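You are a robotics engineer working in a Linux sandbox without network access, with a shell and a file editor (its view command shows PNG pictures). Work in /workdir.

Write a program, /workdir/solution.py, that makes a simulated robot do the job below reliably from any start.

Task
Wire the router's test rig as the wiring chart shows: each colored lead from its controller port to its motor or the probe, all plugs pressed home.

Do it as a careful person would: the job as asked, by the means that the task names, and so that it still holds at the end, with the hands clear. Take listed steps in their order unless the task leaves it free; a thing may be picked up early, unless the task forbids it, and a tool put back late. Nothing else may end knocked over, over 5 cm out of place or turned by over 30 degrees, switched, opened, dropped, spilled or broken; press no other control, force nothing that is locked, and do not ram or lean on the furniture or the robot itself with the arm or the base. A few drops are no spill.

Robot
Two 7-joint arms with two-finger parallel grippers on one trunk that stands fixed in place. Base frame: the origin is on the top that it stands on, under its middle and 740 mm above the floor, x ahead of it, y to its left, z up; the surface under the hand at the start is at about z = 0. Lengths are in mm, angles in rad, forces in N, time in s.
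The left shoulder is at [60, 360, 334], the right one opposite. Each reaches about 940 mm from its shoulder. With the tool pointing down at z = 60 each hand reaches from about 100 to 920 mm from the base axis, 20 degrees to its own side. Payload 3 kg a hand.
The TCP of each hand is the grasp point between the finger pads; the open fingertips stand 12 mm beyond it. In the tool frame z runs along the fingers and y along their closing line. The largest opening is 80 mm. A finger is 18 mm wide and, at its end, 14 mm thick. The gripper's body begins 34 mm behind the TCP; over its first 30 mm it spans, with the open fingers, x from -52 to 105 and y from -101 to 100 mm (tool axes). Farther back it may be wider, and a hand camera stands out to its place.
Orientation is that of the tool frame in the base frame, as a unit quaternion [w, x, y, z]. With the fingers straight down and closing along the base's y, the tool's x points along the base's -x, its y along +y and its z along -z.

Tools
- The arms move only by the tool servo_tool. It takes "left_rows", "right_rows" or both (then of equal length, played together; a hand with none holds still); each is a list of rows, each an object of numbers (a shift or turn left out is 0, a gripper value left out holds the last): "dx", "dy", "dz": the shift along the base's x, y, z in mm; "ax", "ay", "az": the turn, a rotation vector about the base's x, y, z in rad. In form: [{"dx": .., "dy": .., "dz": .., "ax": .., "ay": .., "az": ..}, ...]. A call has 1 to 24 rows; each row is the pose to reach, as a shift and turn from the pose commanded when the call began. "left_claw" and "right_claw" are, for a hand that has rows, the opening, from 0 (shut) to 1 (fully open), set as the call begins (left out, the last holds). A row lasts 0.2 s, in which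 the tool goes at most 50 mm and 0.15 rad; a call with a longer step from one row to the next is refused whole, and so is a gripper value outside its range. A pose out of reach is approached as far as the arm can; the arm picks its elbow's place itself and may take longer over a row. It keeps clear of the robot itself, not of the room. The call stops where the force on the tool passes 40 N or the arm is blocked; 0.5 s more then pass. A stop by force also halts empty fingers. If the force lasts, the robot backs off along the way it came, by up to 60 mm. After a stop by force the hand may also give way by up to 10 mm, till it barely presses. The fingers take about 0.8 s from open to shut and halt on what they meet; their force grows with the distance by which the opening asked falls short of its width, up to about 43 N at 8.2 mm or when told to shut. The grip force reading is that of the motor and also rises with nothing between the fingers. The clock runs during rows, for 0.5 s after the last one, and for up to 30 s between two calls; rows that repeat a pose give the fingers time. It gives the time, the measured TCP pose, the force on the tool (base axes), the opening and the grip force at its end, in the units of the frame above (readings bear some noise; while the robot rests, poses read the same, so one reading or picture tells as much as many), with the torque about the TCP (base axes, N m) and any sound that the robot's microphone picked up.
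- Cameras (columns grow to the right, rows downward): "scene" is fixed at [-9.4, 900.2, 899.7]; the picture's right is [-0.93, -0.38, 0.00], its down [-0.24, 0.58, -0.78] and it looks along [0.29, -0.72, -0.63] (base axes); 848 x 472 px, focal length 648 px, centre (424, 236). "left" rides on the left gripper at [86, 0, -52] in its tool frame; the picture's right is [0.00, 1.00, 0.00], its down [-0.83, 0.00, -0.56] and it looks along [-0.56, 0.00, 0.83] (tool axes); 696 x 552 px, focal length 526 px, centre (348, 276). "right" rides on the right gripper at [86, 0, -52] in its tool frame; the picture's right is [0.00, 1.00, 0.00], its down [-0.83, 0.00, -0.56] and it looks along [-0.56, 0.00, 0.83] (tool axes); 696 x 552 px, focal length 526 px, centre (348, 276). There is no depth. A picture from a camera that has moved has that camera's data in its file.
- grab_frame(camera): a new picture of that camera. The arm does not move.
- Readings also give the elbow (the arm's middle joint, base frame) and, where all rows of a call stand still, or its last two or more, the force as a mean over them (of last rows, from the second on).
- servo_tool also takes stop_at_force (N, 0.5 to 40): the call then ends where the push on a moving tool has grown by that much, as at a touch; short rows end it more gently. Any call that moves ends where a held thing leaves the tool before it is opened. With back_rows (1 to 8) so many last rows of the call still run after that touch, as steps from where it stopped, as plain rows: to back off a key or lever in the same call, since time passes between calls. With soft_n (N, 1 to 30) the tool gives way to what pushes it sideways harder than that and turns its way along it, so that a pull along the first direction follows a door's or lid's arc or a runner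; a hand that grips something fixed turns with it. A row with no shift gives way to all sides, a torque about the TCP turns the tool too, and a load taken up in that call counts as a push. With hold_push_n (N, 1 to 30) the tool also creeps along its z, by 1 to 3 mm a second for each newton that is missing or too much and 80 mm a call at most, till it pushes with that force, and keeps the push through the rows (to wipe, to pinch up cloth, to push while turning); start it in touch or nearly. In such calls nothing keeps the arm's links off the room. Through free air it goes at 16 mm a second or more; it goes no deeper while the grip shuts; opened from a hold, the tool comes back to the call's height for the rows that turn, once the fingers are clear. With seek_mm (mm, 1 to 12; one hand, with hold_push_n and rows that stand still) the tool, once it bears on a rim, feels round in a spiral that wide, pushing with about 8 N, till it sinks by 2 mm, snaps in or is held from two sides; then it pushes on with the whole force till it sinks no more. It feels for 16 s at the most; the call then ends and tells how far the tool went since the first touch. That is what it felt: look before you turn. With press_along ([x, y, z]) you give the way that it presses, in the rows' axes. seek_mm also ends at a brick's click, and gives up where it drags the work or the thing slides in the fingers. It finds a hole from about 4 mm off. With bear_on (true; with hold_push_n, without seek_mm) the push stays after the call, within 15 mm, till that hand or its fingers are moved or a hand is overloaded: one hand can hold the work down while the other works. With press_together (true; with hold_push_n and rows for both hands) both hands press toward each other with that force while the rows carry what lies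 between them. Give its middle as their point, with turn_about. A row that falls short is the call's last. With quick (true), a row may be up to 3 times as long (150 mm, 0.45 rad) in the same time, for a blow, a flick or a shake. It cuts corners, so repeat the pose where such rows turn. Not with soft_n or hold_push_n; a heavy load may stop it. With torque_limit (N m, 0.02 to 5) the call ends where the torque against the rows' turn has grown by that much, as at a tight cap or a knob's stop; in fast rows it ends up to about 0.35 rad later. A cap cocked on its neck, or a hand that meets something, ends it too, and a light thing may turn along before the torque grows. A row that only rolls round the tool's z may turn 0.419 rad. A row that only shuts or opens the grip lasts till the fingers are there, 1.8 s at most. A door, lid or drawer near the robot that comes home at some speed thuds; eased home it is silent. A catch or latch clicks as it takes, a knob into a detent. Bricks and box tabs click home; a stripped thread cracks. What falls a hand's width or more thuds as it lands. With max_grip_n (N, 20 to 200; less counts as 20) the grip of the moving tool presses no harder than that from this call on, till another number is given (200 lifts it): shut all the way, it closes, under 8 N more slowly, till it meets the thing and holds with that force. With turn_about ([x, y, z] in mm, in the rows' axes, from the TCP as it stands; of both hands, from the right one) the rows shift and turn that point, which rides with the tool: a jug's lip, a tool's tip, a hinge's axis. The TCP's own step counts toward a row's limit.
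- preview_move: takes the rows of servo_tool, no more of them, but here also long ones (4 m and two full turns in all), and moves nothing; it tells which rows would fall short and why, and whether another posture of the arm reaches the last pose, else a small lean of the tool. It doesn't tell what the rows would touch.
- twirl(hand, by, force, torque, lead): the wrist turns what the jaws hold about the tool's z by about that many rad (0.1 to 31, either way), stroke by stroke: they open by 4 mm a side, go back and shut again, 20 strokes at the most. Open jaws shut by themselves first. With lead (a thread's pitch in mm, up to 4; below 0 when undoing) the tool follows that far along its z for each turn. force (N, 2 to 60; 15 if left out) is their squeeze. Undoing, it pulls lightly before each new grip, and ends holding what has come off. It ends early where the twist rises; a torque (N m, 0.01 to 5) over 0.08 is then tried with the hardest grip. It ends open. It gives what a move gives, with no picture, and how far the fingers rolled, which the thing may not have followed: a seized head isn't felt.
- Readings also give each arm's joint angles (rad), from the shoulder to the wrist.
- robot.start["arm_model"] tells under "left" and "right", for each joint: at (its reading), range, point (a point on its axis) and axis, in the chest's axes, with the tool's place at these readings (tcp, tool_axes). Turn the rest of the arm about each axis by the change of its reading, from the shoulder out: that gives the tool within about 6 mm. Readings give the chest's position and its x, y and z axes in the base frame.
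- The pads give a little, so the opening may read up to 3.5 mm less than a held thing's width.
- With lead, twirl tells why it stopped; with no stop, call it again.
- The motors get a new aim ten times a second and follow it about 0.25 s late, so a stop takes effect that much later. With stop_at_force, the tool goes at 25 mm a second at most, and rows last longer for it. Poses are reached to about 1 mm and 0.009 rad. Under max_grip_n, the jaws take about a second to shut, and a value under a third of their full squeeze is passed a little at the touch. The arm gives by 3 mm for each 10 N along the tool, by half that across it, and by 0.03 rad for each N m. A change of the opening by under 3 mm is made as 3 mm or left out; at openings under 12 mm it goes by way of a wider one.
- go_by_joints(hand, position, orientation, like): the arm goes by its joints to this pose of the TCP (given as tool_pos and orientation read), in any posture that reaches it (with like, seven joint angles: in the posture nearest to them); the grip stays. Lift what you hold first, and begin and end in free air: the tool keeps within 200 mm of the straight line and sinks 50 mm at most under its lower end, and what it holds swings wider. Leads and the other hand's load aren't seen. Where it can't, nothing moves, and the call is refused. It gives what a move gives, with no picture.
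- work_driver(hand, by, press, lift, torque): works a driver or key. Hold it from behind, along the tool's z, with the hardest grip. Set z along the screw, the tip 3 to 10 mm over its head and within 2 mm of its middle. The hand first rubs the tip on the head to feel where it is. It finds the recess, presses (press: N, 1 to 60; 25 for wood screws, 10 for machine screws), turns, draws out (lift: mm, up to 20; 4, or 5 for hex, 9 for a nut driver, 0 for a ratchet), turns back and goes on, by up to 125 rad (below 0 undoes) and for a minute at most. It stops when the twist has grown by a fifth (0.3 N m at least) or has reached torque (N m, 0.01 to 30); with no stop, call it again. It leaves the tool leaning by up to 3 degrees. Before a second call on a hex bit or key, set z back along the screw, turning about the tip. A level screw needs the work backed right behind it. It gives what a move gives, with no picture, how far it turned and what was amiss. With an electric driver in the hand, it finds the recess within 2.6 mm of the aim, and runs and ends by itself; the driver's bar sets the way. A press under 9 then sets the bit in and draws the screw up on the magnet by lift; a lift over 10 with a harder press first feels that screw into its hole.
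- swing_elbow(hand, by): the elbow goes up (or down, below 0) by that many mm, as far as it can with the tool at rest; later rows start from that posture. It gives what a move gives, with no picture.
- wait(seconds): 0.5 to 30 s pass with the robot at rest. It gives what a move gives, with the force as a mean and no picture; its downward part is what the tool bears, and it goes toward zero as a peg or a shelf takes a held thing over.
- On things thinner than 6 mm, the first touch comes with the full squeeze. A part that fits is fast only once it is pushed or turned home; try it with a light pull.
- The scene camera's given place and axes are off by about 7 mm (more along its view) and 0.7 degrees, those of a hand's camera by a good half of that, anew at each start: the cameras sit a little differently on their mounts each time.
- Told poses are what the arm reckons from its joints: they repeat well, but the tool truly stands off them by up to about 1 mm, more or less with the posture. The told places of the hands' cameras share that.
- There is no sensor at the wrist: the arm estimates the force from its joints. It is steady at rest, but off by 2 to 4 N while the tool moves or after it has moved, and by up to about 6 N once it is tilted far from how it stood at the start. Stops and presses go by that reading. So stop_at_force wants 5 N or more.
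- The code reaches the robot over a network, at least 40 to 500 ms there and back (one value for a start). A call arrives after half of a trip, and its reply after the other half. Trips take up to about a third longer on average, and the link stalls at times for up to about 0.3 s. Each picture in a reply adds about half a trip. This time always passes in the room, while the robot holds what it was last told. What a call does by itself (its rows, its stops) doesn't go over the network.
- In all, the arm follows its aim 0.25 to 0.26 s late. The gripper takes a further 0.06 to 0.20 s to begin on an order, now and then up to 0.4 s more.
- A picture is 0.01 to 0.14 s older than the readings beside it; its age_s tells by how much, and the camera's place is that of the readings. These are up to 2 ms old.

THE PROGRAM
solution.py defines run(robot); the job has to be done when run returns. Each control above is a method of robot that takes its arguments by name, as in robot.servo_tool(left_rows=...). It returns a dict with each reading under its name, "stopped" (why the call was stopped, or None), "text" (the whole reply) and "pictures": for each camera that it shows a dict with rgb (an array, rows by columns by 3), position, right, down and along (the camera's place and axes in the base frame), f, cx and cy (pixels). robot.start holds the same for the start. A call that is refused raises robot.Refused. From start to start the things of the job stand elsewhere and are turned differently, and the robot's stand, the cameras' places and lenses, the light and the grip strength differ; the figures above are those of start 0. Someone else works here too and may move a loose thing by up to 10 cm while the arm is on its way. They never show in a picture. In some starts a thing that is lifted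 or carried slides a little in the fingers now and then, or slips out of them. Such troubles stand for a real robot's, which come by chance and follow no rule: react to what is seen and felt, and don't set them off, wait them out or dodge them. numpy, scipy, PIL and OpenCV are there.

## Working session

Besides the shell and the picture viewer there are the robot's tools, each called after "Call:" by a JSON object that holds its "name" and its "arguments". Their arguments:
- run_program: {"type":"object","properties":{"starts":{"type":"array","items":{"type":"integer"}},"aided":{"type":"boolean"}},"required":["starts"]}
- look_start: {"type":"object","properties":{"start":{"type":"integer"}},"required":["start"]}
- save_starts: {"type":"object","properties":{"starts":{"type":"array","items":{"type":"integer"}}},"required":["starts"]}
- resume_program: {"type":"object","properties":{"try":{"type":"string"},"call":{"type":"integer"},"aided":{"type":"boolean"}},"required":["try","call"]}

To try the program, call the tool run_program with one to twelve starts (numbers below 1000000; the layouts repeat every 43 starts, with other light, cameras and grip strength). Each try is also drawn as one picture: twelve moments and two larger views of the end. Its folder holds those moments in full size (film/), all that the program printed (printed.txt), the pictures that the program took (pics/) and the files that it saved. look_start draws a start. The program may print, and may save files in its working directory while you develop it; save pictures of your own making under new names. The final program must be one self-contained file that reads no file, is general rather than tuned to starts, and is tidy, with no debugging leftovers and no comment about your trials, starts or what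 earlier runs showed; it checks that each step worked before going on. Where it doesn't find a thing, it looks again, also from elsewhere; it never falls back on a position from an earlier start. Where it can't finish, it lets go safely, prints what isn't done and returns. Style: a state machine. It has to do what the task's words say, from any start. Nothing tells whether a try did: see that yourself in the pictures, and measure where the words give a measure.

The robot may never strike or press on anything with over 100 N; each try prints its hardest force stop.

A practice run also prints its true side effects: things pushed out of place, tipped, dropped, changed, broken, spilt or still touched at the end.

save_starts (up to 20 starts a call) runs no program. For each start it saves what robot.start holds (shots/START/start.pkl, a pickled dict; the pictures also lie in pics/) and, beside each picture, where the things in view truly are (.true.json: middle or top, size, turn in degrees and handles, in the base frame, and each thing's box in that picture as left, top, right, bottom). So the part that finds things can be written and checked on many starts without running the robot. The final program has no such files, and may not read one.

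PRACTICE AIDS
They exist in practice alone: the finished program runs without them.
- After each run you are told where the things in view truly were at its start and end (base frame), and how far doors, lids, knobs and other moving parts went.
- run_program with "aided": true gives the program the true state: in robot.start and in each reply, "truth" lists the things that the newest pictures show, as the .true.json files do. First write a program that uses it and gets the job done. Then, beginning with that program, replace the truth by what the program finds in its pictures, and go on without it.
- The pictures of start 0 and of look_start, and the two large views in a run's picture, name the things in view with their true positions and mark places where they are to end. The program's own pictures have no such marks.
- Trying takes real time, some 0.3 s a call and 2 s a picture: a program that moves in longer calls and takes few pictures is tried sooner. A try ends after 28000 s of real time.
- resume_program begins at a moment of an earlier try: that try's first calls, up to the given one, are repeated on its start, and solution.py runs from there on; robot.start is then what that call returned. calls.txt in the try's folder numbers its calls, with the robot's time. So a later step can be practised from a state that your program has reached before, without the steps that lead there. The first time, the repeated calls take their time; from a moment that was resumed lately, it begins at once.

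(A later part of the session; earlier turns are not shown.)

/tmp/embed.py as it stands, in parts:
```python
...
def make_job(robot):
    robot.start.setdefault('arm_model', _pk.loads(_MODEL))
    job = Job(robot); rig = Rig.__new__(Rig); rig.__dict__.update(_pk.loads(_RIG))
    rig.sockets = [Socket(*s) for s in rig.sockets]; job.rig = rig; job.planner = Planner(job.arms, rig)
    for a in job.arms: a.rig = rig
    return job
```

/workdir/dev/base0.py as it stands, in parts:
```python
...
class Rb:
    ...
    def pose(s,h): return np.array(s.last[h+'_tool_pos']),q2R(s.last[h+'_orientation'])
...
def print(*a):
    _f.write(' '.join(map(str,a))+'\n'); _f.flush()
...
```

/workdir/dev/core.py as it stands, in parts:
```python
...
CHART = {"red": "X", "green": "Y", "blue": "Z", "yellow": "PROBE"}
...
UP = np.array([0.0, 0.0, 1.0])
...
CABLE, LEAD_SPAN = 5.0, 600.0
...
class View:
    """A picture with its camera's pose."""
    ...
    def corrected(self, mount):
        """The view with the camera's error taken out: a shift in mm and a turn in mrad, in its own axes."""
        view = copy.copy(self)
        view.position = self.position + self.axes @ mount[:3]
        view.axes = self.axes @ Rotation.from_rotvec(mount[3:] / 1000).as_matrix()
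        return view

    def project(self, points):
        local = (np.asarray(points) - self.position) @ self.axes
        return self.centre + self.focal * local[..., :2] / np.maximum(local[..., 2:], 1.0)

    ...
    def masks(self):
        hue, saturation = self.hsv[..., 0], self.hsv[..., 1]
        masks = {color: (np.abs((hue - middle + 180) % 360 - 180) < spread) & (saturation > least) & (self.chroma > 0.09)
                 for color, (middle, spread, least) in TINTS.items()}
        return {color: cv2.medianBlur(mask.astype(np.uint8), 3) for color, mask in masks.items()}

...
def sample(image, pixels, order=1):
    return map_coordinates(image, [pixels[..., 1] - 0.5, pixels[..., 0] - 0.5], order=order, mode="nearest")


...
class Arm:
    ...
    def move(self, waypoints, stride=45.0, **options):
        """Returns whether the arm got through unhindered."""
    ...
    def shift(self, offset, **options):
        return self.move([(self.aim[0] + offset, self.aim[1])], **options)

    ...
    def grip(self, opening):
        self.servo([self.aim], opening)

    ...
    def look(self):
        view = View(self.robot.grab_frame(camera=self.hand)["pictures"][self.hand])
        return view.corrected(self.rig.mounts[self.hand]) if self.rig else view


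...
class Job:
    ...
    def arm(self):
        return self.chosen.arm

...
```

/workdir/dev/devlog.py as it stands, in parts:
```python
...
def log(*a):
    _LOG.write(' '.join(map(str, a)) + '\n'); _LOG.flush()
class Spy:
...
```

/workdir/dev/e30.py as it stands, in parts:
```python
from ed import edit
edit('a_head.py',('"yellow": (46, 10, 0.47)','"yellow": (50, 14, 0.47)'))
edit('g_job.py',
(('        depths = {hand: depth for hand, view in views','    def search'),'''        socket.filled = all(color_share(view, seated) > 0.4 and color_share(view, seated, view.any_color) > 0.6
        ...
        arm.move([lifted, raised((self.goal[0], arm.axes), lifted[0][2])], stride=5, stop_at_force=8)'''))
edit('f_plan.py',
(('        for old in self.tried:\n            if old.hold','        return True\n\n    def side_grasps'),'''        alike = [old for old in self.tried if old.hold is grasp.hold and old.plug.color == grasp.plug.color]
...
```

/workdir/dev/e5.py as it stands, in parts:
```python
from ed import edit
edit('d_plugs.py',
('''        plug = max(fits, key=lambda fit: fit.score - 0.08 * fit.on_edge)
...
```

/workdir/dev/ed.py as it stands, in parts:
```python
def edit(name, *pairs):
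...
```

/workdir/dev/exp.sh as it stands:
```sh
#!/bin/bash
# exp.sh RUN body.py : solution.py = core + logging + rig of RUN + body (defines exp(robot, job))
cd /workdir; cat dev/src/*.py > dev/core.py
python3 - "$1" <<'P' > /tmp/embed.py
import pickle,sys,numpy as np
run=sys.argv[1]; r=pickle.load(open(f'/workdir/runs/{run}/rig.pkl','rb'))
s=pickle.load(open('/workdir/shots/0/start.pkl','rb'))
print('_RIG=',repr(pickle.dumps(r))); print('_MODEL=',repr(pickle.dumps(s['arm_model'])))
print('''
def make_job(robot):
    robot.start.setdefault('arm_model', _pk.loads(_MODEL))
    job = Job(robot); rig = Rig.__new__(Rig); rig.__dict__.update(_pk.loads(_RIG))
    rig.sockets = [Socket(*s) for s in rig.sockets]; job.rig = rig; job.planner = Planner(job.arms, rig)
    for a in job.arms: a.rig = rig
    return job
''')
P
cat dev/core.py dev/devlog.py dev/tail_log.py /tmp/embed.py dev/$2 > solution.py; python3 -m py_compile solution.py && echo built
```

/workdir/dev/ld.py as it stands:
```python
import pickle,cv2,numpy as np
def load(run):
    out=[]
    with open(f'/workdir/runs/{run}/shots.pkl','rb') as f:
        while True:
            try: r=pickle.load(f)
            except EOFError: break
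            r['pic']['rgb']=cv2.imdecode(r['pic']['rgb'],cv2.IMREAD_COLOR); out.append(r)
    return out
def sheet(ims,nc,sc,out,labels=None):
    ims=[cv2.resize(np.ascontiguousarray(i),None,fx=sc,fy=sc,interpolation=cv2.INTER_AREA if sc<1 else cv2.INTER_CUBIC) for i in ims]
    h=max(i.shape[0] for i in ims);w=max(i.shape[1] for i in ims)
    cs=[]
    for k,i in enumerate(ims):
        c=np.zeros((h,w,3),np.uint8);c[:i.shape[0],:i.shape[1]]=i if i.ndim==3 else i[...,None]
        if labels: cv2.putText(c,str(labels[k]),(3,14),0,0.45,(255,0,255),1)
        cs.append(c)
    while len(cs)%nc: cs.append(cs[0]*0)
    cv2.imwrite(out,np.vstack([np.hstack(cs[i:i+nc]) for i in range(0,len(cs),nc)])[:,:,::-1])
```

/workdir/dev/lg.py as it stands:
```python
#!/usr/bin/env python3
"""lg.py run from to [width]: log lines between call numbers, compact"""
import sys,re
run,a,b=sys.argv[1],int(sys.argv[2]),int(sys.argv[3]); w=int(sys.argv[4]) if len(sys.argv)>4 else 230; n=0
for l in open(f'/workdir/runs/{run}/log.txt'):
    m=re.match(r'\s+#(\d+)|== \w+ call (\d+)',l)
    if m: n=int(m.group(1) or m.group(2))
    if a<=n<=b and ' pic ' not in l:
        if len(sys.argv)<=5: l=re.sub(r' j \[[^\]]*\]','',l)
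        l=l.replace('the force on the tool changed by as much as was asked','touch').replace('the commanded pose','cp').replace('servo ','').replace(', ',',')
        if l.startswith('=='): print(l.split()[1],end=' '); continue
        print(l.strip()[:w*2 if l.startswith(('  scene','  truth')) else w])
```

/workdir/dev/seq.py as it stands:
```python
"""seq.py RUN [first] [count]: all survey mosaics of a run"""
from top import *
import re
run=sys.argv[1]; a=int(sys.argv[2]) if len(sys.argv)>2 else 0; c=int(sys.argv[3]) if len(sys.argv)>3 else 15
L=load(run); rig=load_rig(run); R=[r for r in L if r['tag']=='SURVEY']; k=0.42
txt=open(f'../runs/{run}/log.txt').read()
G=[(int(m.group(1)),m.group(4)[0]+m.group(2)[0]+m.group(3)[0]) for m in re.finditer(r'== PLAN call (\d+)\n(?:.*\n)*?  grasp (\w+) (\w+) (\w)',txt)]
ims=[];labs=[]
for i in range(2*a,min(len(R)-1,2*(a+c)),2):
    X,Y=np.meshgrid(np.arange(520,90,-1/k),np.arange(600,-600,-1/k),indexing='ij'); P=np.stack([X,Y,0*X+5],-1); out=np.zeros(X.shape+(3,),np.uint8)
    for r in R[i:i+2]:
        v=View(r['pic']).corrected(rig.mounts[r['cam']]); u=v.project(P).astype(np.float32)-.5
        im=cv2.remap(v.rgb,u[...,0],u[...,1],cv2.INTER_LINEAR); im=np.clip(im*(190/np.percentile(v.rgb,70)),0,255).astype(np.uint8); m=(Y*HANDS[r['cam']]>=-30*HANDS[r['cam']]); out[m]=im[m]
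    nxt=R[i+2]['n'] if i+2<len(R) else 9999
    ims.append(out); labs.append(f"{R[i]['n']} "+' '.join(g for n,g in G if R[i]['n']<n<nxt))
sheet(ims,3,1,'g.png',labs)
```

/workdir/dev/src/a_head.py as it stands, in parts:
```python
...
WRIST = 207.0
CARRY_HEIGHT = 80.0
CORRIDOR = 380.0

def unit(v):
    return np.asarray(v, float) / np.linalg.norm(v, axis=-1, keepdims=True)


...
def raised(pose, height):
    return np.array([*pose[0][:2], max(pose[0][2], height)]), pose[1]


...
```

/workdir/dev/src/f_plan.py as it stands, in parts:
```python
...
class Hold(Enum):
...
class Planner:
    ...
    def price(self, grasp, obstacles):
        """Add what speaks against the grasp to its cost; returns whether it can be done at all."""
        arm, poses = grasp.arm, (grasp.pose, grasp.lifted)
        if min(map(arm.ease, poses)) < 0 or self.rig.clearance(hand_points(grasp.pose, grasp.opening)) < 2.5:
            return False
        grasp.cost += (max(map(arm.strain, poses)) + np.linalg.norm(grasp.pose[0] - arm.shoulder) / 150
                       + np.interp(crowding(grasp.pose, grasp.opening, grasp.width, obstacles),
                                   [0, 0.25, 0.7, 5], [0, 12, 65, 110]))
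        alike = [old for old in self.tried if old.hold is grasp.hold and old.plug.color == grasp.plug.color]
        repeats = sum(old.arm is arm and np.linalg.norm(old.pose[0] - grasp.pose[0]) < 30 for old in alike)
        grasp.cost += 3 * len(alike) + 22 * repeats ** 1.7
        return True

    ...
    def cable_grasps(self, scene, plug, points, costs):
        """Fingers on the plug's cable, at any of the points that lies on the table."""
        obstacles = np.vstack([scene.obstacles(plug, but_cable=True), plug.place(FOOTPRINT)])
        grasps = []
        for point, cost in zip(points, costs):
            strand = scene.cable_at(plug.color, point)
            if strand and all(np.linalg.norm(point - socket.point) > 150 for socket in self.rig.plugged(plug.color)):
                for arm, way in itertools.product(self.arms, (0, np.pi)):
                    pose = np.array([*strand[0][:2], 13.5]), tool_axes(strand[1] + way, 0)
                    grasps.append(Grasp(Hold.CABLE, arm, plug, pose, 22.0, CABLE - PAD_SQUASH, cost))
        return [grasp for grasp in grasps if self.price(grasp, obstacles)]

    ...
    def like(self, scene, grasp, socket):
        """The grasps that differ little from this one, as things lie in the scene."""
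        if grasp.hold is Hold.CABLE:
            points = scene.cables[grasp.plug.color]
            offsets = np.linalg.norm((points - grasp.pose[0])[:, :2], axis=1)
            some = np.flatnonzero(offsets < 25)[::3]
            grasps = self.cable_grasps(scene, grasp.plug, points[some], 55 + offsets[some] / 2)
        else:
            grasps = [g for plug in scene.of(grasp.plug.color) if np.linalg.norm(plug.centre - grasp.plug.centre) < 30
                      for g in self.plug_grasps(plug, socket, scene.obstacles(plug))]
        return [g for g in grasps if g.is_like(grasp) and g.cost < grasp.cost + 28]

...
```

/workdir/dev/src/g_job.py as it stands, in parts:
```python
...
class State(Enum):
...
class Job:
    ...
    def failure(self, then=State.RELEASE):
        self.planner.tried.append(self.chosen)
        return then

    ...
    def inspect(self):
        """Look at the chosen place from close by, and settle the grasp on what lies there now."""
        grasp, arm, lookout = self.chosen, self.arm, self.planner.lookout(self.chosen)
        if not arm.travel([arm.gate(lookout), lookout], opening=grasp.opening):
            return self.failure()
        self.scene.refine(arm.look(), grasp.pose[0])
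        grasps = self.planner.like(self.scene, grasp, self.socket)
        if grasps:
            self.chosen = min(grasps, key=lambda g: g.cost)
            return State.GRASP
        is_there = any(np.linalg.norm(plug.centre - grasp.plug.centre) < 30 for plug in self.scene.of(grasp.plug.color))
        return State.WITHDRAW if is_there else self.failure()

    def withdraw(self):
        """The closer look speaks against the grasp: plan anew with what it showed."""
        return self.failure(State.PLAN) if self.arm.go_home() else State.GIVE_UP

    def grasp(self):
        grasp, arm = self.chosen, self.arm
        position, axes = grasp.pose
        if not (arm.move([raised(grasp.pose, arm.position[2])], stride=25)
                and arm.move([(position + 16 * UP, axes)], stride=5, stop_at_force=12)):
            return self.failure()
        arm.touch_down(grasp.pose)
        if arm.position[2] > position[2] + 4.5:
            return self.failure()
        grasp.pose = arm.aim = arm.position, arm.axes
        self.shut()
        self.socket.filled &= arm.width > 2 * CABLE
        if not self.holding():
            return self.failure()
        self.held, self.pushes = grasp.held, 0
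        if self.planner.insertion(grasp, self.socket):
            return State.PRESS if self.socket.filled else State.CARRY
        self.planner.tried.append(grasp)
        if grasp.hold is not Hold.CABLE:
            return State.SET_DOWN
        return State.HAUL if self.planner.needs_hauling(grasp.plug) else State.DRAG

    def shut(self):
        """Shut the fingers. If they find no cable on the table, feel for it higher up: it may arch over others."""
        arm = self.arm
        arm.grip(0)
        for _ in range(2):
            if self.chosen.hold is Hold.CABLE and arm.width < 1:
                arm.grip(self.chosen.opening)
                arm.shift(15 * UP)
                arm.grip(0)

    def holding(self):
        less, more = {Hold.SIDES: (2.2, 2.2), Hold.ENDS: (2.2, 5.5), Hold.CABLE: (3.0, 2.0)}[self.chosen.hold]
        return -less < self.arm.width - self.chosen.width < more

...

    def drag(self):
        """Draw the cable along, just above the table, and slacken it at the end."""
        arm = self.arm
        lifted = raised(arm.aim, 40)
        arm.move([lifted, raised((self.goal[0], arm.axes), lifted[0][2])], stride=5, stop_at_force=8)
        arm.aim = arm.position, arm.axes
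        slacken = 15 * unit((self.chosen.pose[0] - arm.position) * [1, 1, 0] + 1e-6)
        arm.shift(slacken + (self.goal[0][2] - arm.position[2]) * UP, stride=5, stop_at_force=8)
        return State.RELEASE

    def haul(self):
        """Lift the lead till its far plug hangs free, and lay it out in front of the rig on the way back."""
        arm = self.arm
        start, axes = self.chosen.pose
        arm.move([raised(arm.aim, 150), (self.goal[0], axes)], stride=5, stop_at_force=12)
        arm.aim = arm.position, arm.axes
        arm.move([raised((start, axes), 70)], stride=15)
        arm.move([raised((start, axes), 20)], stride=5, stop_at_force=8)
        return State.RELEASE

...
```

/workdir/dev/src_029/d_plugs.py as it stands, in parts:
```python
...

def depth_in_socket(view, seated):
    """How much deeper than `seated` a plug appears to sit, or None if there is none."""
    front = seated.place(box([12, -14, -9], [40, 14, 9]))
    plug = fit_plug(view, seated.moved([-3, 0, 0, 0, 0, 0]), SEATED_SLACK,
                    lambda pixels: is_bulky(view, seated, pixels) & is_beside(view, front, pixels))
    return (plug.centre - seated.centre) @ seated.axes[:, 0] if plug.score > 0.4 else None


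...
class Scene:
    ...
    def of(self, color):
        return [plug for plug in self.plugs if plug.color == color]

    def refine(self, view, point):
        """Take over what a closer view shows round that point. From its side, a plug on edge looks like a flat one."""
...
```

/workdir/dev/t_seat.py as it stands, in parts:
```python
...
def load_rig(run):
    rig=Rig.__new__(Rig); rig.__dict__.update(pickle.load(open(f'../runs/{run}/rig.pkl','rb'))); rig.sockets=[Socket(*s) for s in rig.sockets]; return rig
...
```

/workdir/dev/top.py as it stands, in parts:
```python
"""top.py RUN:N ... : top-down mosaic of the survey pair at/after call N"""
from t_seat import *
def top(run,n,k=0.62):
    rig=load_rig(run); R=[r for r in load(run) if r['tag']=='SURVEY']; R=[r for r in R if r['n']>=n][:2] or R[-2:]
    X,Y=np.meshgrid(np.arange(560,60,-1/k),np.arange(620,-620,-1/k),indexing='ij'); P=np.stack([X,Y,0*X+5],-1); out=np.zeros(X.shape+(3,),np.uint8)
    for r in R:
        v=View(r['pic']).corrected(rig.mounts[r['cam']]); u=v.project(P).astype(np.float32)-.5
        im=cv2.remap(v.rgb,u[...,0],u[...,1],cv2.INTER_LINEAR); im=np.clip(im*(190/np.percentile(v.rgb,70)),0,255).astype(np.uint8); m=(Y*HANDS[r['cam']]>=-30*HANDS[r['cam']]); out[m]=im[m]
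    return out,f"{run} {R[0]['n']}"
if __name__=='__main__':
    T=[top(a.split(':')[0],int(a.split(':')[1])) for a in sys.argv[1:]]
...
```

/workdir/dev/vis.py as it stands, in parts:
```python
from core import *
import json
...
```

Call:
{"name": "resume_program", "arguments": {"try": "029_start62", "call": 312, "aided": true}}

```text
start 62: the program ran to its end; ended at 856 s after 166 calls; force stops 0; side effects: none; picture: runs/030_start62/film.png
truly, at the start (base frame, mm): green lead middle [329.0, -141.0, 3.0]; green plug middle [317.0, 167.0, 8.0], turned 3.0 degrees; green plug middle [339.0, -448.0, 8.0], turned -178.0 degrees; yellow lead middle [382.0, 4.0, 4.0]; yellow plug middle [373.0, 308.0, 7.0], turned 13.0 degrees; yellow plug middle [314.0, -293.0, 8.0], turned 159.0 degrees; red lead middle [343.0, -51.0, 3.0]; red plug middle [338.0, 256.0, 8.0], turned -2.0 degrees; red plug middle [357.0, -358.0, 8.0], turned -179.0 degrees; blue lead middle [450.0, 83.0, 3.0]; blue plug middle [444.0, 391.0, 8.0], turned 1.0 degrees; blue plug middle [456.0, -225.0, 8.0], turned -179.0 degrees; wiring chart middle [722.0, 71.0, 133.0], turned -89.0 degrees
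truly, at the end (base frame, mm): green lead middle [355.0, 85.0, 31.0]; green plug middle [458.0, 305.0, 46.0], turned -89.0 degrees; green plug middle [458.0, -5.0, 46.0], turned -88.0 degrees; yellow lead middle [370.0, -77.0, 43.0]; yellow plug middle [458.0, -108.0, 46.0], turned -91.0 degrees; yellow plug middle [458.0, -240.0, 46.0], turned -93.0 degrees; red lead middle [355.0, -124.0, 34.0]; red plug middle [458.0, 48.0, 46.0], turned -91.0 degrees; red plug middle [458.0, -364.0, 46.0], turned 89.0 degrees; blue lead middle [325.0, 15.0, 24.0]; blue plug middle [458.0, 179.0, 46.0], turned -89.0 degrees; blue plug middle [456.0, -55.0, 46.0], turned -92.0 degrees
 yCx RESEAT@27+ rSx+ yCx!WITH@81 yCx!GRAS@98 yCx!WITH@116 yC ySx+ | t=855.7 real 1522
```

```bash
cd /workdir/dev; python3 lg.py 030_start62 0 170 150 | grep -v "^#.* t=.* [lr] n=\(6\|11\|20\) " | cut -c1-260 | head -90; python3 seq.py 030_start62 0 8
```

```text
SURVEY scene r(377,-399 h-69 s0.9) y(178,-260 h-120 s0.8)  filled 00111111
truth g(458,305,46 h0 t90) g(458,-5,46 h2 t89) y(458,-108,46 h-1 t90) y(180,-260,8 h59 t90) r(458,48,46 h1 t90) r(378,-399,8 h-68 t90) b(458,180,46 h1 t90) b(457,-55,46 h-2 t89)
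PLAN #3 t=537.8 l n=6 [400.2,621.1,400.3] F [1.0,1.6,0.6] w 21.6
grasp CABLE left y(178.6,-260.9,6.9 h-120 p-0.04 r-0.04 s0.84) [ 236.39 -190.37   13.5 ] lean 0.00 cost 82 -> the probe
INSPECT #7 t=544.6 l n=20 [381.1,-112.7,209.5] F [0.7,-0.2,0.6] w 21.6
#8 t=547.1 l n=9 [236.2,-190.3,84.9] F [0.6,0.2,0.6] w 21.6
grasp CABLE left y(178.6,-260.9,6.9 h-120 p-0.04 r-0.04 s0.84) [ 234.81 -187.81   13.5 ] lean 0.00 cost 62 -> the probe y(458,-108,46 h-1 t90) y(180,-
GRASP #10 t=548.5 l n=1 [235.1,-187.9,84.7] F [1.9,0.5,0.0] w 21.6
#11 t=551.5 l n=12 [234.6,-188.3,29.5] F [0.7,0.0,0.6] w 21.6 {'stop_at_force': 12}
#13 t=554.7 l n=1 [234.9,-186.7,13.1] F [0.0,0.8,1.2] w 3.7
DRAG #14 t=559.5 l n=20 [226.1,-119.2,40.5] F [0.1,-0.3,-0.3] w 3.7 {'stop_at_force': 8}
#15 t=562.2 l n=10 [219.8,-70.5,40.4] F [0.7,-0.5,1.1] w 3.7 {'stop_at_force': 8}
RELEASE #17 t=565.1 l n=1 [221.9,-85.4,19.7] F [0.2,-0.1,0.1] w 21.8
SURVEY #18 t=566.5 l n=4 [221.3,-85.4,80.2] F [1.0,1.4,0.0] w 21.8
scene r(206,164 h178 s0.9) y(419,279 h8 s0.9)  filled 00111111
truth g(458,305,46 h0 t91) g(458,-4,47 h-1 t88) y(454,-107,47 h-4 t89) y(418,280,12 h-104 t74) r(458,48,47 h0 t87) r(207,163,10 h-4 t99) b(458,180,46 h1 t90) b(456,-53,47 h-8 t87)
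RESEAT #25 t=578.0 l n=6 [399.8,619.4,399.8] F [0.6,0.3,0.0] w 21.8
GRASP #28 t=583.9 r n=1 [449.6,-108.3,95.3] F [0.9,-0.5,-1.1] w 27.4
#30 t=587.9 r n=8 [449.6,-109.1,54.0] F [0.8,1.1,-1.3] w 27.4 {'stop_at_force': 6}
#31 t=589.0 r n=1 [449.4,-108.1,54.2] F [1.5,3.1,-1.1] w 13.9
PRESS #32 t=590.9 r n=6 [453.3,-107.7,54.1] F [-19.6,-1.9,1.8] w 13.9 {'hold_push_n': 20}
#33 t=592.4 r n=4 [453.2,-107.7,54.0] F [-11.0,1.3,0.1] w 13.9 {'stop_at_force': 8}
#34 t=593.9 r n=4 [453.3,-107.7,54.1] F [-19.8,-2.1,1.9] w 13.9 {'hold_push_n': 18}
depth 12.7
RELEASE #35 t=595.4 r n=1 [453.2,-107.7,54.0] F [0.3,0.4,-1.2] w 26.9
#36 t=596.6 r n=3 [440.4,-108.9,78.6] F [1.3,-0.3,-2.0] w 26.9
SURVEY #38 t=600.2 r n=14 [414.1,-374.6,381.0] F [0.4,-0.5,-1.2] w 26.9
scene r(204,167 h174 s0.9) y(419,279 h9 s0.8)  filled 00111111
truth g(458,305,46 h0 t91) g(458,-4,47 h-1 t88) y(458,-108,46 h0 t89) y(418,280,12 h-103 t73) r(458,48,47 h1 t87) r(207,163,10 h-4 t99) b(458,180,46 h1 t90) b(456,-53,47 h-8 t87)
PLAN #43 t=607.1 l n=6 [399.2,620.0,400.0] F [-0.5,1.4,-1.0] w 21.8
grasp SIDES right r(204.0,167.5,7.5 h174 p-0.00 r0.00 s0.92) [207.02 167.15  16.  ] lean 0.20 cost 9 -> the X motor
INSPECT #47 t=613.2 r n=20 [381.8,92.5,208.7] F [0.6,-0.3,-1.1] w 31.8
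#48 t=615.7 r n=9 [207.7,167.2,84.1] F [1.1,0.0,-0.6] w 31.8
grasp SIDES right r(205.6,162.8,10.4 h176 p-0.14 r0.00 s0.97) [209.74 162.55  18.39] lean 0.34 cost 9 -> the X motor r(458,48,47 h1 t87) r(207,163,10 
GRASP #50 t=617.3 r n=2 [209.9,162.9,84.0] F [0.8,0.4,-1.3] w 31.8
#51 t=619.9 r n=10 [210.3,162.7,34.0] F [0.6,-0.7,-1.7] w 31.8 {'stop_at_force': 12}
#53 t=622.8 r n=1 [209.7,162.4,18.7] F [1.2,-0.9,0.0] w 19.4
CARRY #54 t=624.2 r n=3 [209.2,162.3,80.9] F [0.5,0.0,-1.3] w 19.4
#55 preview right hand would fall short: row 4,5 (row 4: joint 7 at its end (1 is at the shoulder); short by 5.0 mm and 0.122 rad; another posture of 
#56 preview right hand would fall short: row 4,5 (row 4: joint 2,7 at its end (1 is at the shoulder); short by 4.0 mm and 0.14 rad; another posture of
MEASURE #60 t=632.3 r n=2 [419.8,-366.0,54.1] F [0.8,0.0,-1.4] w 19.4
held r(422.6,-366.0,46.1 h-0 p0.00 r0.00 s0.97) in tool [1.2  0.   8.39] was [1.2  0.   8.39] r(458,48,47 h1 t88) r(422,-366,45 h-180 t91)
INSERT #62 t=633.5 r n=1 [436.6,-365.2,54.5] F [-0.4,0.2,-1.3] w 19.4
#63 t=634.7 r n=3 [444.4,-366.0,53.3] F [-0.7,1.5,-1.0] w 19.4 {'stop_at_force': 9}
#64 t=638.9 r n=2 [456.2,-364.6,55.3] F [0.3,-0.3,-1.0] w 19.4 {'hold_push_n': 24,'seek_mm': 5} stopped in row 2 (right hand): it sank and bears again
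PRESS depth 11.0
RELEASE #65 t=640.0 r n=1 [456.2,-364.7,55.3] F [0.7,-0.5,-0.9] w 31.4
#66 t=641.4 r n=3 [435.9,-364.6,80.6] F [0.4,0.5,-2.1] w 31.4
SURVEY #68 t=644.6 r n=12 [414.7,-375.0,379.9] F [-0.6,-0.1,-2.1] w 31.4
scene y(427,274 h37 s0.8)  filled 10111111
truth g(458,305,46 h1 t90) g(458,-5,47 h1 t89) y(458,-108,46 h-1 t89) y(426,274,14 h-120 t66) r(458,48,47 h1 t89) r(458,-365,46 h179 t90) b(458,180,46 h1 t90) b(456,-54,47 h-5 t88)
PLAN #73 t=650.8 l n=6 [399.0,620.7,399.9] F [0.9,1.4,0.3] w 21.8
cpu 7.1
grasp CABLE right y(427.8,274.3,6.4 h37 p0.03 r0.00 s0.77) [296.94 190.28  13.5 ] lean 0.00 cost 88 -> the probe
INSPECT #77 t=663.9 r n=20 [382.5,113.2,210.4] F [0.2,-0.4,-1.1] w 22.4
grasp CABLE right y(427.8,274.3,6.4 h37 p0.03 r0.00 s0.77) [296.94 190.28  13.5 ] lean 0.00 cost 88 -> the probe y(458,-108,46 h-1 t89) y(426,274,14 h
WITHDRAW #81 t=671.9 r n=20 [415.0,-375.0,379.6] F [0.0,0.0,-1.3] w 22.4
FAILED in WITHDRAW
PLAN #82 t=673.7 l n=6 [399.3,620.3,400.0] F [0.5,0.8,0.1] w 21.8
cpu 9.4
grasp CABLE right y(427.8,274.3,6.4 h37 p0.03 r0.00 s0.77) [353.28 219.57  13.5 ] lean 0.00 cost 158 -> the probe
INSPECT #86 t=689.0 r n=20 [382.6,139.0,209.9] F [0.5,0.1,-1.3] w 22.4
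grasp CABLE right y(427.8,274.3,6.4 h37 p0.03 r0.00 s0.77) [330.38 212.12  13.5 ] lean 0.00 cost 138 -> the probe y(458,-108,46 h-1 t89) y(426,274,14 
GRASP #89 t=693.0 r n=1 [330.2,211.8,85.1] F [0.6,-0.6,-1.1] w 22.4
#90 t=696.0 r n=12 [329.9,212.5,29.0] F [1.0,-0.5,-0.1] w 22.4 {'stop_at_force': 12}
#92 t=698.9 r n=1 [330.4,211.4,14.5] F [0.8,0.2,0.1] w 0.0
#93 t=700.1 r n=1 [330.3,211.4,14.5] F [0.8,0.2,0.1] w 22.1
#94 t=701.1 r n=1 [330.4,211.7,28.9] F [0.0,-0.5,0.1] w 22.1
#95 t=702.4 r n=1 [330.6,211.7,29.0] F [0.0,-0.5,0.1] w 0.0
#96 t=703.4 r n=1 [330.6,211.7,29.0] F [0.0,-0.5,0.0] w 22.1
#97 t=704.2 r n=1 [330.3,211.3,43.9] F [-0.2,0.2,-0.9] w 22.1
#98 t=705.3 r n=1 [330.5,211.4,43.9] F [-0.2,0.0,-0.7] w 0.0
FAILED in GRASP
RELEASE #99 t=706.5 r n=1 [330.5,211.4,43.9] F [-0.2,0.1,-0.8] w 22.1
SURVEY #100 t=707.6 r n=2 [331.3,211.7,79.7] F [0.6,-0.3,-2.5] w 22.1
scene y(432,266 h29 s0.8)  filled 10111111
truth g(458,305,46 h1 t90) g(458,-5,46 h2 t89) y(458,-108,46 h-1 t89) y(430,266,14 h-117 t67) r(458,48,46 h1 t89) r(458,-365,46 h179 t90) b(458,180,46 h1 t90) b(456,-55,47 h-4 t89)
PLAN #107 t=718.7 l n=6 [399.2,620.7,399.4] F [0.8,1.1,0.5] w 21.8
cpu 15.1
grasp CABLE right y(432.6,267.0,6.6 h29 p0.05 r0.00 s0.78) [277.21 212.98  13.5 ] lean 0.00 cost 98 -> the probe
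INSPECT #111 t=739.6 r n=20 [382.7,134.1,211.6] F [0.8,-0.3,-1.5] w 22.1
#112 t=742.8 r n=9 [277.5,212.9,85.1] F [1.1,0.4,-0.1] w 22.1
grasp CABLE right y(432.6,267.0,6.6 h29 p0.05 r0.00 s0.78) [277.21 212.98  13.5 ] lean 0.00 cost 98 -> the probe y(458,-108,46 h-1 t89) y(430,266,14 h
WITHDRAW #115 t=748.4 r n=20 [410.6,-296.5,354.6] F [1.4,0.3,-0.6] w 22.1
#116 t=749.7 r n=3 [415.5,-374.9,380.6] F [0.7,-0.2,-2.3] w 22.1
FAILED in WITHDRAW
PLAN #117 t=751.5 l n=6 [399.4,619.9,399.8] F [0.5,0.1,0.0] w 21.8
cpu 21.7
grasp CABLE left y(432.6,267.0,6.6 h29 p0.05 r0.00 s0.78) [327.62 217.44  13.5 ] lean 0.00 cost 127 -> the probe
INSPECT #121 t=778.1 l n=19 [327.0,217.6,84.8] F [0.3,1.1,1.1] w 21.8Traceback (most recent call last):
  File "/workdir/dev/seq.py", line 5, in <module>
    L=load(run); rig=load_rig(run); R=[r for r in L if r['tag']=='SURVEY']; k=0.42
                     ~~~~~~~~^^^^^
  File "/workdir/dev/t_seat.py", line 6, in load_rig
    rig=Rig.__new__(Rig); rig.__dict__.update(pickle.load(open(f'../runs/{run}/rig.pkl','rb'))); rig.sockets=[Socket(*s) for s in rig.sockets]; return rig
                                                          ~~~~^^^^^^^^^^^^^^^^^^^^^^^^^^^^^^^
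FileNotFoundError: [Errno 2] No such file or directory: '../runs/030_start62/rig.pkl'
```

View /workdir/dev/g.png

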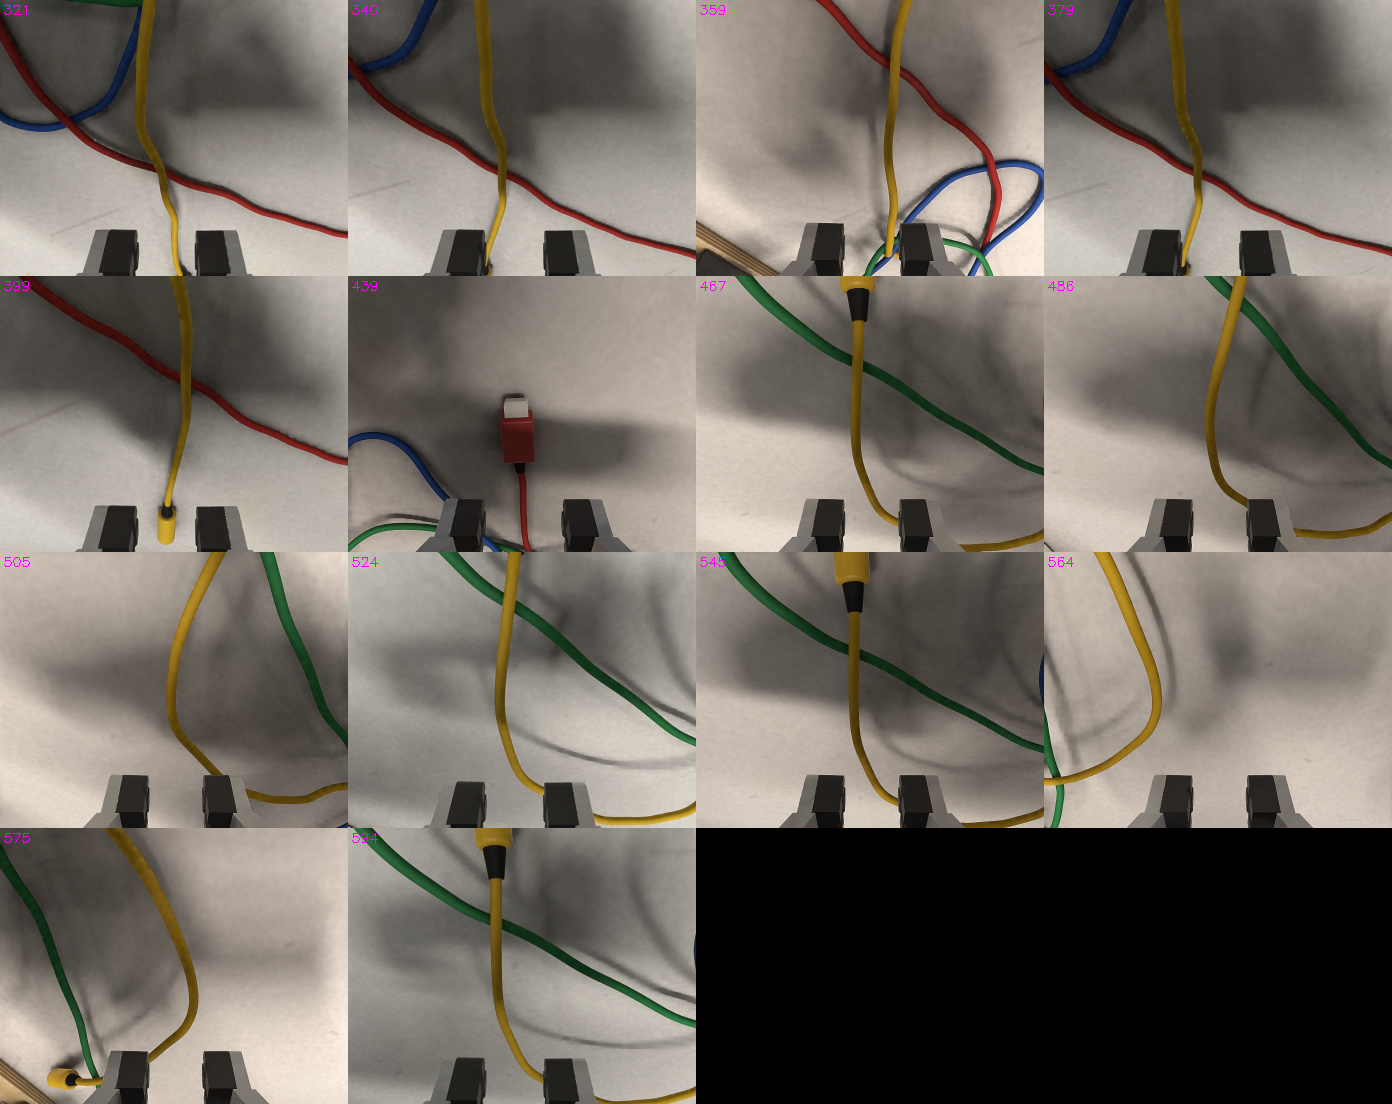

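```bash
cd /workdir/dev; cp ../runs/029_start62/rig.pkl ../runs/030_start62/; head -22 ../runs/030_start62/calls.txt; sed -n 325,335p ../runs/030_start62/calls.txt; cat > x7.py <<'E'
def run(robot):
    robot = Spy(robot); job = make_job(robot); arm = job.arms[0]; robot.tag = 'X'
    arm.look(); arm.shift(25 * UP, stride=20); arm.look(); arm.shift(35 * UP, stride=20); arm.look()
    robot.grab_frame(camera='scene')
    arm.shift(60 * UP, stride=20); arm.look()
    arm.grip(70); arm.look()
E
./exp.sh 029_start62 x7.py
```

```text
1 1.8 s servo_tool
2 3.1 s servo_tool
3 3.2 s grab_frame
4 3.7 s grab_frame
5 5.4 s servo_tool
6 5.5 s grab_frame
7 5.9 s grab_frame
8 8.1 s servo_tool
9 8.3 s grab_frame
10 8.6 s grab_frame
11 11.8 s servo_tool
12 11.9 s grab_frame
13 12.3 s grab_frame
14 14.4 s servo_tool
15 14.5 s grab_frame
16 14.9 s grab_frame
17 16.8 s servo_tool
18 17.0 s grab_frame
19 17.5 s grab_frame
20 21.8 s servo_tool
21 25.0 s servo_tool
22 25.1 s grab_frame
325 554.7 s servo_tool
326 559.5 s servo_tool
327 562.2 s servo_tool
328 564.0 s servo_tool
329 565.1 s servo_tool
330 566.5 s servo_tool
331 566.7 s preview_move
332 571.3 s servo_tool
333 571.5 s preview_move
334 574.3 s servo_tool
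335 574.4 s grab_frame
built
```

Call:
{"name": "resume_program", "arguments": {"try": "030_start62", "call": 329, "aided": true}}

```text
start 62: the program ran to its end; ended at 571 s after 10 calls; force stops 0; side effects: rig yellow lead is still touched; picture: runs/031_start62/film.png
truly, at the start (base frame, mm): green lead middle [329.0, -141.0, 3.0]; green plug middle [317.0, 167.0, 8.0], turned 3.0 degrees; green plug middle [339.0, -448.0, 8.0], turned -178.0 degrees; yellow lead middle [382.0, 4.0, 4.0]; yellow plug middle [373.0, 308.0, 7.0], turned 13.0 degrees; yellow plug middle [314.0, -293.0, 8.0], turned 159.0 degrees; red lead middle [343.0, -51.0, 3.0]; red plug middle [338.0, 256.0, 8.0], turned -2.0 degrees; red plug middle [357.0, -358.0, 8.0], turned -179.0 degrees; blue lead middle [450.0, 83.0, 3.0]; blue plug middle [444.0, 391.0, 8.0], turned 1.0 degrees; blue plug middle [456.0, -225.0, 8.0], turned -179.0 degrees; wiring chart middle [722.0, 71.0, 133.0], turned -89.0 degrees
truly, at the end (base frame, mm): green lead middle [346.0, 94.0, 27.0]; green plug middle [458.0, 305.0, 46.0], turned -90.0 degrees; green plug middle [458.0, -5.0, 46.0], turned -88.0 degrees; yellow lead middle [319.0, -60.0, 67.0]; yellow plug middle [458.0, -107.0, 46.0], turned -91.0 degrees; yellow plug middle [183.0, -118.0, 50.0], turned -94.0 degrees; red lead middle [311.0, -129.0, 12.0]; red plug middle [458.0, 48.0, 46.0], turned -89.0 degrees; red plug middle [378.0, -399.0, 8.0], turned -157.0 degrees; blue lead middle [330.0, 11.0, 26.0]; blue plug middle [458.0, 180.0, 46.0], turned -89.0 degrees; blue plug middle [457.0, -55.0, 46.0], turned -92.0 degrees
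```

```bash
cd /workdir/dev; cp ../runs/029_start62/rig.pkl ../runs/031_start62/; python3 - <<'E'
from ld import *
import cv2,numpy as np
R=load('031_start62'); ims=[]
for r in R:
    im=r['pic']['rgb']
    if r['cam']=='scene': im=cv2.resize(im[60:336,330:678],None,fx=2,fy=2)
    ims.append(np.ascontiguousarray(im))
sheet(ims,3,0.7,'g.png',[str(r['n']) for r in R])
E
```

```text
(no output)
```

View /workdir/dev/g.png

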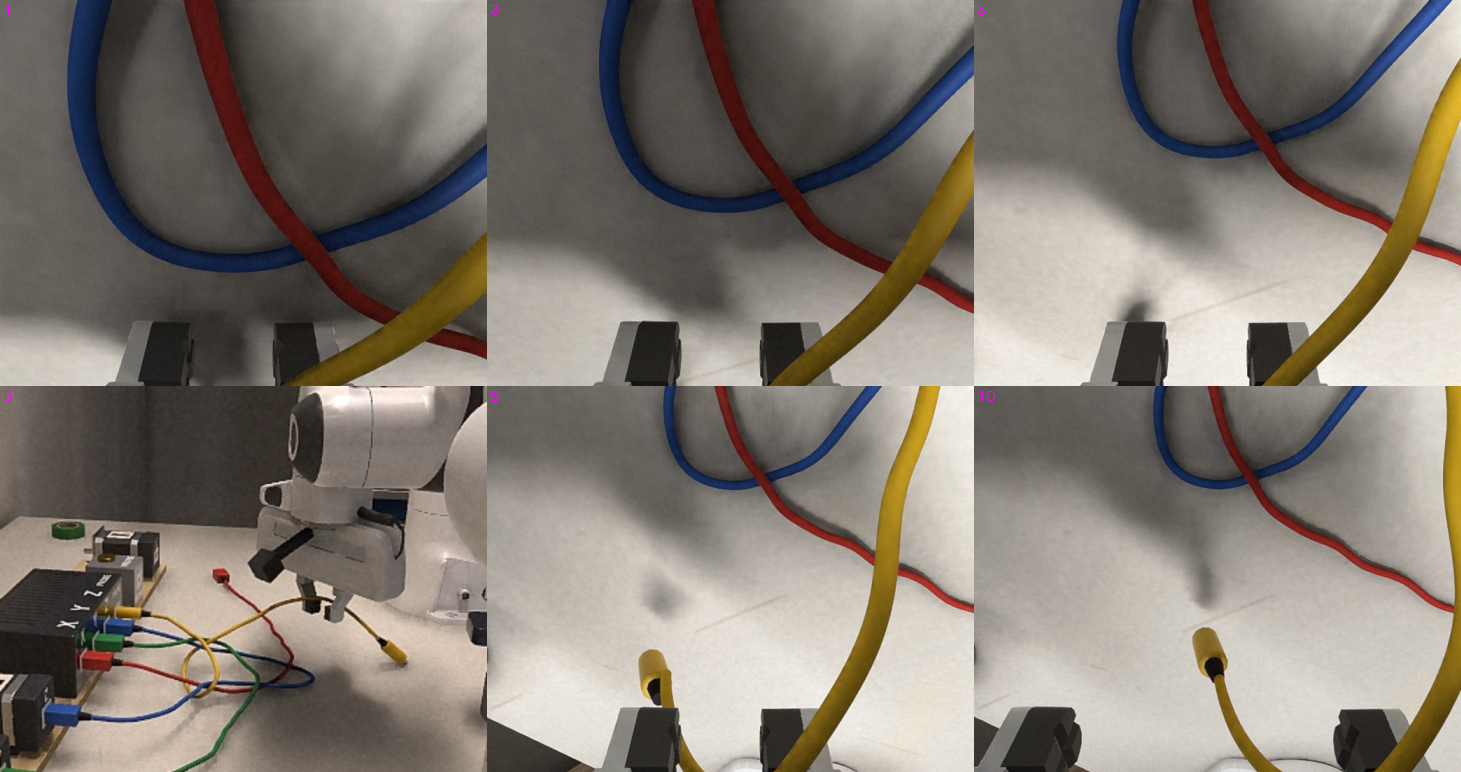

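```bash
cd /workdir/dev; cat > t11.py <<'E'
from t_seat import *
import re
def strand_place(view,color,point):
    half=cv2.distanceTransform(view.masks[color],cv2.DIST_L2,5)
    u=view.project(point); G=np.stack(np.meshgrid(np.arange(-12,13),np.arange(-12,13)),-1)
    h=sample(half,u+G,0).max()
    depth=(point-view.position)@view.axes[:,2]
    share=CABLE/2*view.focal/depth/h
    return view.position+share*(point-view.position),h
for run in sorted(glob.glob('../runs/02[89]_*')+glob.glob('../runs/030_*')):
    run=run.split('/')[-1]; rig=load_rig(run); L=open(f'../runs/{run}/log.txt').read()
    shots={r['n']:r for r in load(run) if r['tag']=='INSPECT'}
    for m in re.finditer(r'#(\d+) pic \w+\n  grasp CABLE \w+ (\w)\(.*?\) \[(.*?)\][^\n]*\n== (\w+)((?:.*\n){1,6})',L):
        r=shots[int(m.group(1))]; v=View(r['pic']).corrected(rig.mounts[r['cam']]); c=[k for k in CHART if k[0]==m.group(2)][0]
        p=np.array([float(x) for x in m.group(3).split()]); p[2]=2.5
        if m.group(4)!='GRASP': continue
        q,h=strand_place(v,c,p); w=re.findall(r' w ([\d.]+)',m.group(5))
        print(run,r['n'],c,p.round(),q.round(),round(h,1),w[-2:])
E
python3 t11.py
```

```text
028_start0 305 green [180. 182.   2.] [180. 182.   1.] 8.0 ['22.1', '3.6']
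028_start0 363 yellow [ 170. -170.    2.] [ 171. -169.    4.] 9.0 ['21.6', '3.9']
028_start19 307 red [ 367. -357.    2.] [ 366. -354.   -1.] 8.0 ['22.4', '3.5']
028_start19 428 blue [286.  30.   2.] [287.  33.  -2.] 8.0 ['22.5', '3.9']
028_start19 458 blue [324. -16.   2.] [327. -19.  10.] 8.8 ['21.7', '4.0']
028_start19 598 green [368. -58.   2.] [368. -73.  22.] 9.2 ['21.7', '0.0']
028_start19 698 red [ 379. -234.    2.] [ 362. -218.   34.] 11.0 ['22.4', '3.4']
028_start34 390 green [142. 152.   2.] [141. 148.  -4.] 8.0 ['22.0', '3.2']
028_start35 126 green [ 241. -232.    2.] [ 241. -234.    0.] 8.0 ['22.4', '3.8']
028_start39 199 green [ 218. -212.    2.] [ 218. -215.   -2.] 8.2 ['22.4', '4.0']
028_start39 301 green [ 99. 128.   2.] [ 98. 129.   0.] 8.0 ['22.4', '3.6']
028_start40 237 green [224. 215.   2.] [224. 218.  -3.] 8.0 ['22.3', '3.5']
028_start40 291 yellow [ 189. -182.    2.] [ 189. -181.    5.] 8.0 ['22.3', '3.9']
028_start41 49 red [ 328. -285.    2.] [ 327. -285.    2.] 8.2 ['22.1', '3.6']
028_start8 275 green [116. 128.   2.] [115. 131.  -2.] 8.0 ['21.6', '3.7']
029_start1 843 blue [368. 235.   2.] [368. 235.   2.] 8.0 ['21.6', '3.7']
029_start29 438 green [182. 180.   2.] [181. 175.  10.] 9.0 ['21.6', '3.7']
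029_start3 361 green [208. 199.   2.] [208. 200.   1.] 8.0 ['22.2', '3.3']
029_start3 385 green [218. 171.   2.] [218. 170.   4.] 8.0 ['22.5', '3.6']
029_start32 201 yellow [240.  51.   2.] [246.  51.  13.] 8.6 ['22.2', '3.7']
029_start32 298 blue [335. 255.   2.] [335. 255.   2.] 8.0 ['21.8', '3.7']
029_start32 458 blue [ 325. -206.    2.] [ 329. -201.   11.] 9.0 ['21.8', '4.1']
029_start33 196 blue [358. 248.   2.] [357. 249.   1.] 8.0 ['22.3', '3.7']
029_start4 109 green [ 215. -210.    2.] [ 214. -213.   -3.] 7.6 ['22.4', '4.2']
029_start4 353 yellow [ 372. -261.    2.] [ 373. -261.    3.] 8.0 ['22.4', '4.0']
029_start41 236 red [ 325. -282.    2.] [ 325. -284.   -0.] 8.0 ['21.6', '3.4']
029_start62 298 yellow [ 256. -258.    2.] [ 258. -252.   12.] 9.0 ['21.9', '3.5']
029_start62 321 yellow [ 281. -111.    2.] [ 296. -101.   31.] 10.8 ['21.6', '0.0']
029_start62 340 yellow [ 294. -138.    2.] [ 310. -124.   39.] 12.2 ['22.1', '0.0']
029_start62 359 yellow [ 299. -139.    2.] [ 293. -150.   20.] 9.0 ['22.4', '0.0']
029_start62 379 yellow [ 293. -138.    2.] [ 309. -125.   39.] 12.0 ['22.1', '0.0']
029_start62 399 yellow [ 253. -204.    2.] [ 257. -198.   11.] 8.6 ['22.1', '3.8']
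029_start62 467 yellow [342. 244.   2.] [359. 247.  29.] 10.0 ['22.2', '0.0']
029_start62 486 yellow [314. 230.   2.] [332. 238.  32.] 10.2 ['22.1', '0.0']
029_start62 505 yellow [289. 209.   2.] [304. 222.  32.] 10.0 ['22.1', '0.0']
029_start62 524 yellow [327. 241.   2.] [345. 244.  31.] 10.6 ['21.9', '0.0']
029_start62 545 yellow [340. 245.   2.] [360. 248.  32.] 10.0 ['22.1', '0.0']
029_start62 575 yellow [291. 205.   2.] [284. 183.  38.] 10.6 ['22.1', '0.0']
029_start62 594 yellow [337. 246.   2.] [355. 247.  28.] 10.0 ['22.1', '0.0']
029_start62 612 yellow [301. 224.   2.] [315. 231.  26.] 10.0 ['22.1', '0.0']
029_start62 631 yellow [289. 170.   2.] [282. 147.  40.] 11.2 ['22.1', '0.0']
029_start62 651 yellow [310. 231.   2.] [329. 238.  33.] 10.0 ['22.1', '0.0']
029_start62 680 yellow [341. 244.   2.] [360. 248.  32.] 10.0 ['22.1', '0.0']
029_start62 699 yellow [289. 209.   2.] [305. 223.  33.] 10.2 ['22.1', '0.0']
029_start62 718 yellow [340. 245.   2.] [357. 247.  27.] 10.0 ['22.1', '0.0']
029_start62 737 yellow [281. 197.   2.] [295. 212.  32.] 10.6 ['22.1', '0.0']
029_start84 235 red [ 325. -278.    2.] [ 325. -278.    2.] 8.4 ['21.8', '3.5']
030_start62 9 yellow [ 235. -188.    2.] [ 240. -183.   12.] 9.0 ['21.6', '3.7']
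030_start62 88 yellow [330. 212.   2.] [359. 231.  43.] 10.4 ['0.0', '22.1']
030_start62 122 yellow [324. 231.   2.] [345. 234.  34.] 11.0 ['21.8', '3.5']
```

```bash
cd /workdir/dev; cat > e31.py <<'E'
from ed import edit
edit('d_plugs.py',('''def depth_in_socket(view, seated):''','''def on_cable(view, color, point):
    """Where the cable truly is that shows at this point of the table: the higher it arches, the thicker it looks."""
    sight = np.array([*point[:2], CABLE / 2]) - view.position
    window = view.project(view.position + sight) + np.mgrid[-12:13, -12:13].T
    thickness = 2 * sample(cv2.distanceTransform(view.masks[color], cv2.DIST_L2, 5), window, 0).max()
    on_table = CABLE * view.focal / (sight @ view.axes[:, 2])
    return view.position + sight * np.clip(on_table / (thickness + 1e-6), 0.65, 1)


def depth_in_socket(view, seated):'''))
edit('a_head.py',('CARRY_HEIGHT = 80.0\n','PINCH_HEIGHT, CARRY_HEIGHT = 13.5, 80.0\n'))
edit('f_plan.py',('np.array([*strand[0][:2], 13.5])','np.array([*strand[0][:2], PINCH_HEIGHT])'),
('np.linalg.norm(old.pose[0] - grasp.pose[0]) < 30 for old','np.linalg.norm((old.pose[0] - grasp.pose[0])[:2]) < 35 for old'),
('np.flatnonzero(offsets < 25)[::3]','np.flatnonzero(offsets < 32)[::3]'))
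edit('g_job.py',
(('    def shut(self):','    def holding(self):'),''),
('        self.shut()\n','        arm.grip(0)\n'),
(('        self.scene.refine(arm.look(), grasp.pose[0])','    def withdraw'),'''        view, color = arm.look(), grasp.plug.color
        self.scene.refine(view, grasp.pose[0])
        grasps = self.planner.like(self.scene, grasp, self.socket)
        if not grasps:
            is_there = any(np.linalg.norm(plug.centre - grasp.plug.centre) < 30 for plug in self.scene.of(color))
            return State.WITHDRAW if is_there else self.failure()
        self.chosen = grasp = min(grasps, key=lambda g: g.cost)
        if grasp.hold is Hold.CABLE:
            grasp.pose = raised((on_cable(view, color, grasp.pose[0]) - 2 * UP, grasp.pose[1]), PINCH_HEIGHT)
        return State.GRASP

'''),
(('    def drag(self):','    def haul(self):'),'''    def drag(self):
        """Draw the cable along and slacken it. It is let go high up, as it could spring up and catch on a finger."""
        arm = self.arm
        lifted = raised(arm.aim, 40)
        arm.move([lifted, raised((self.goal[0], arm.axes), lifted[0][2])], stride=5, stop_at_force=8)
        arm.aim = arm.position, arm.axes
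        slacken = 15 * unit((self.chosen.pose[0] - arm.position) * [1, 1, 0] + 1e-6)
        arm.move([raised((arm.position + slacken, arm.axes), 56)], stride=5, stop_at_force=8)
        return State.RELEASE

'''))
E
python3 e31.py; ./build.sh log
```

```text
built 1766
```

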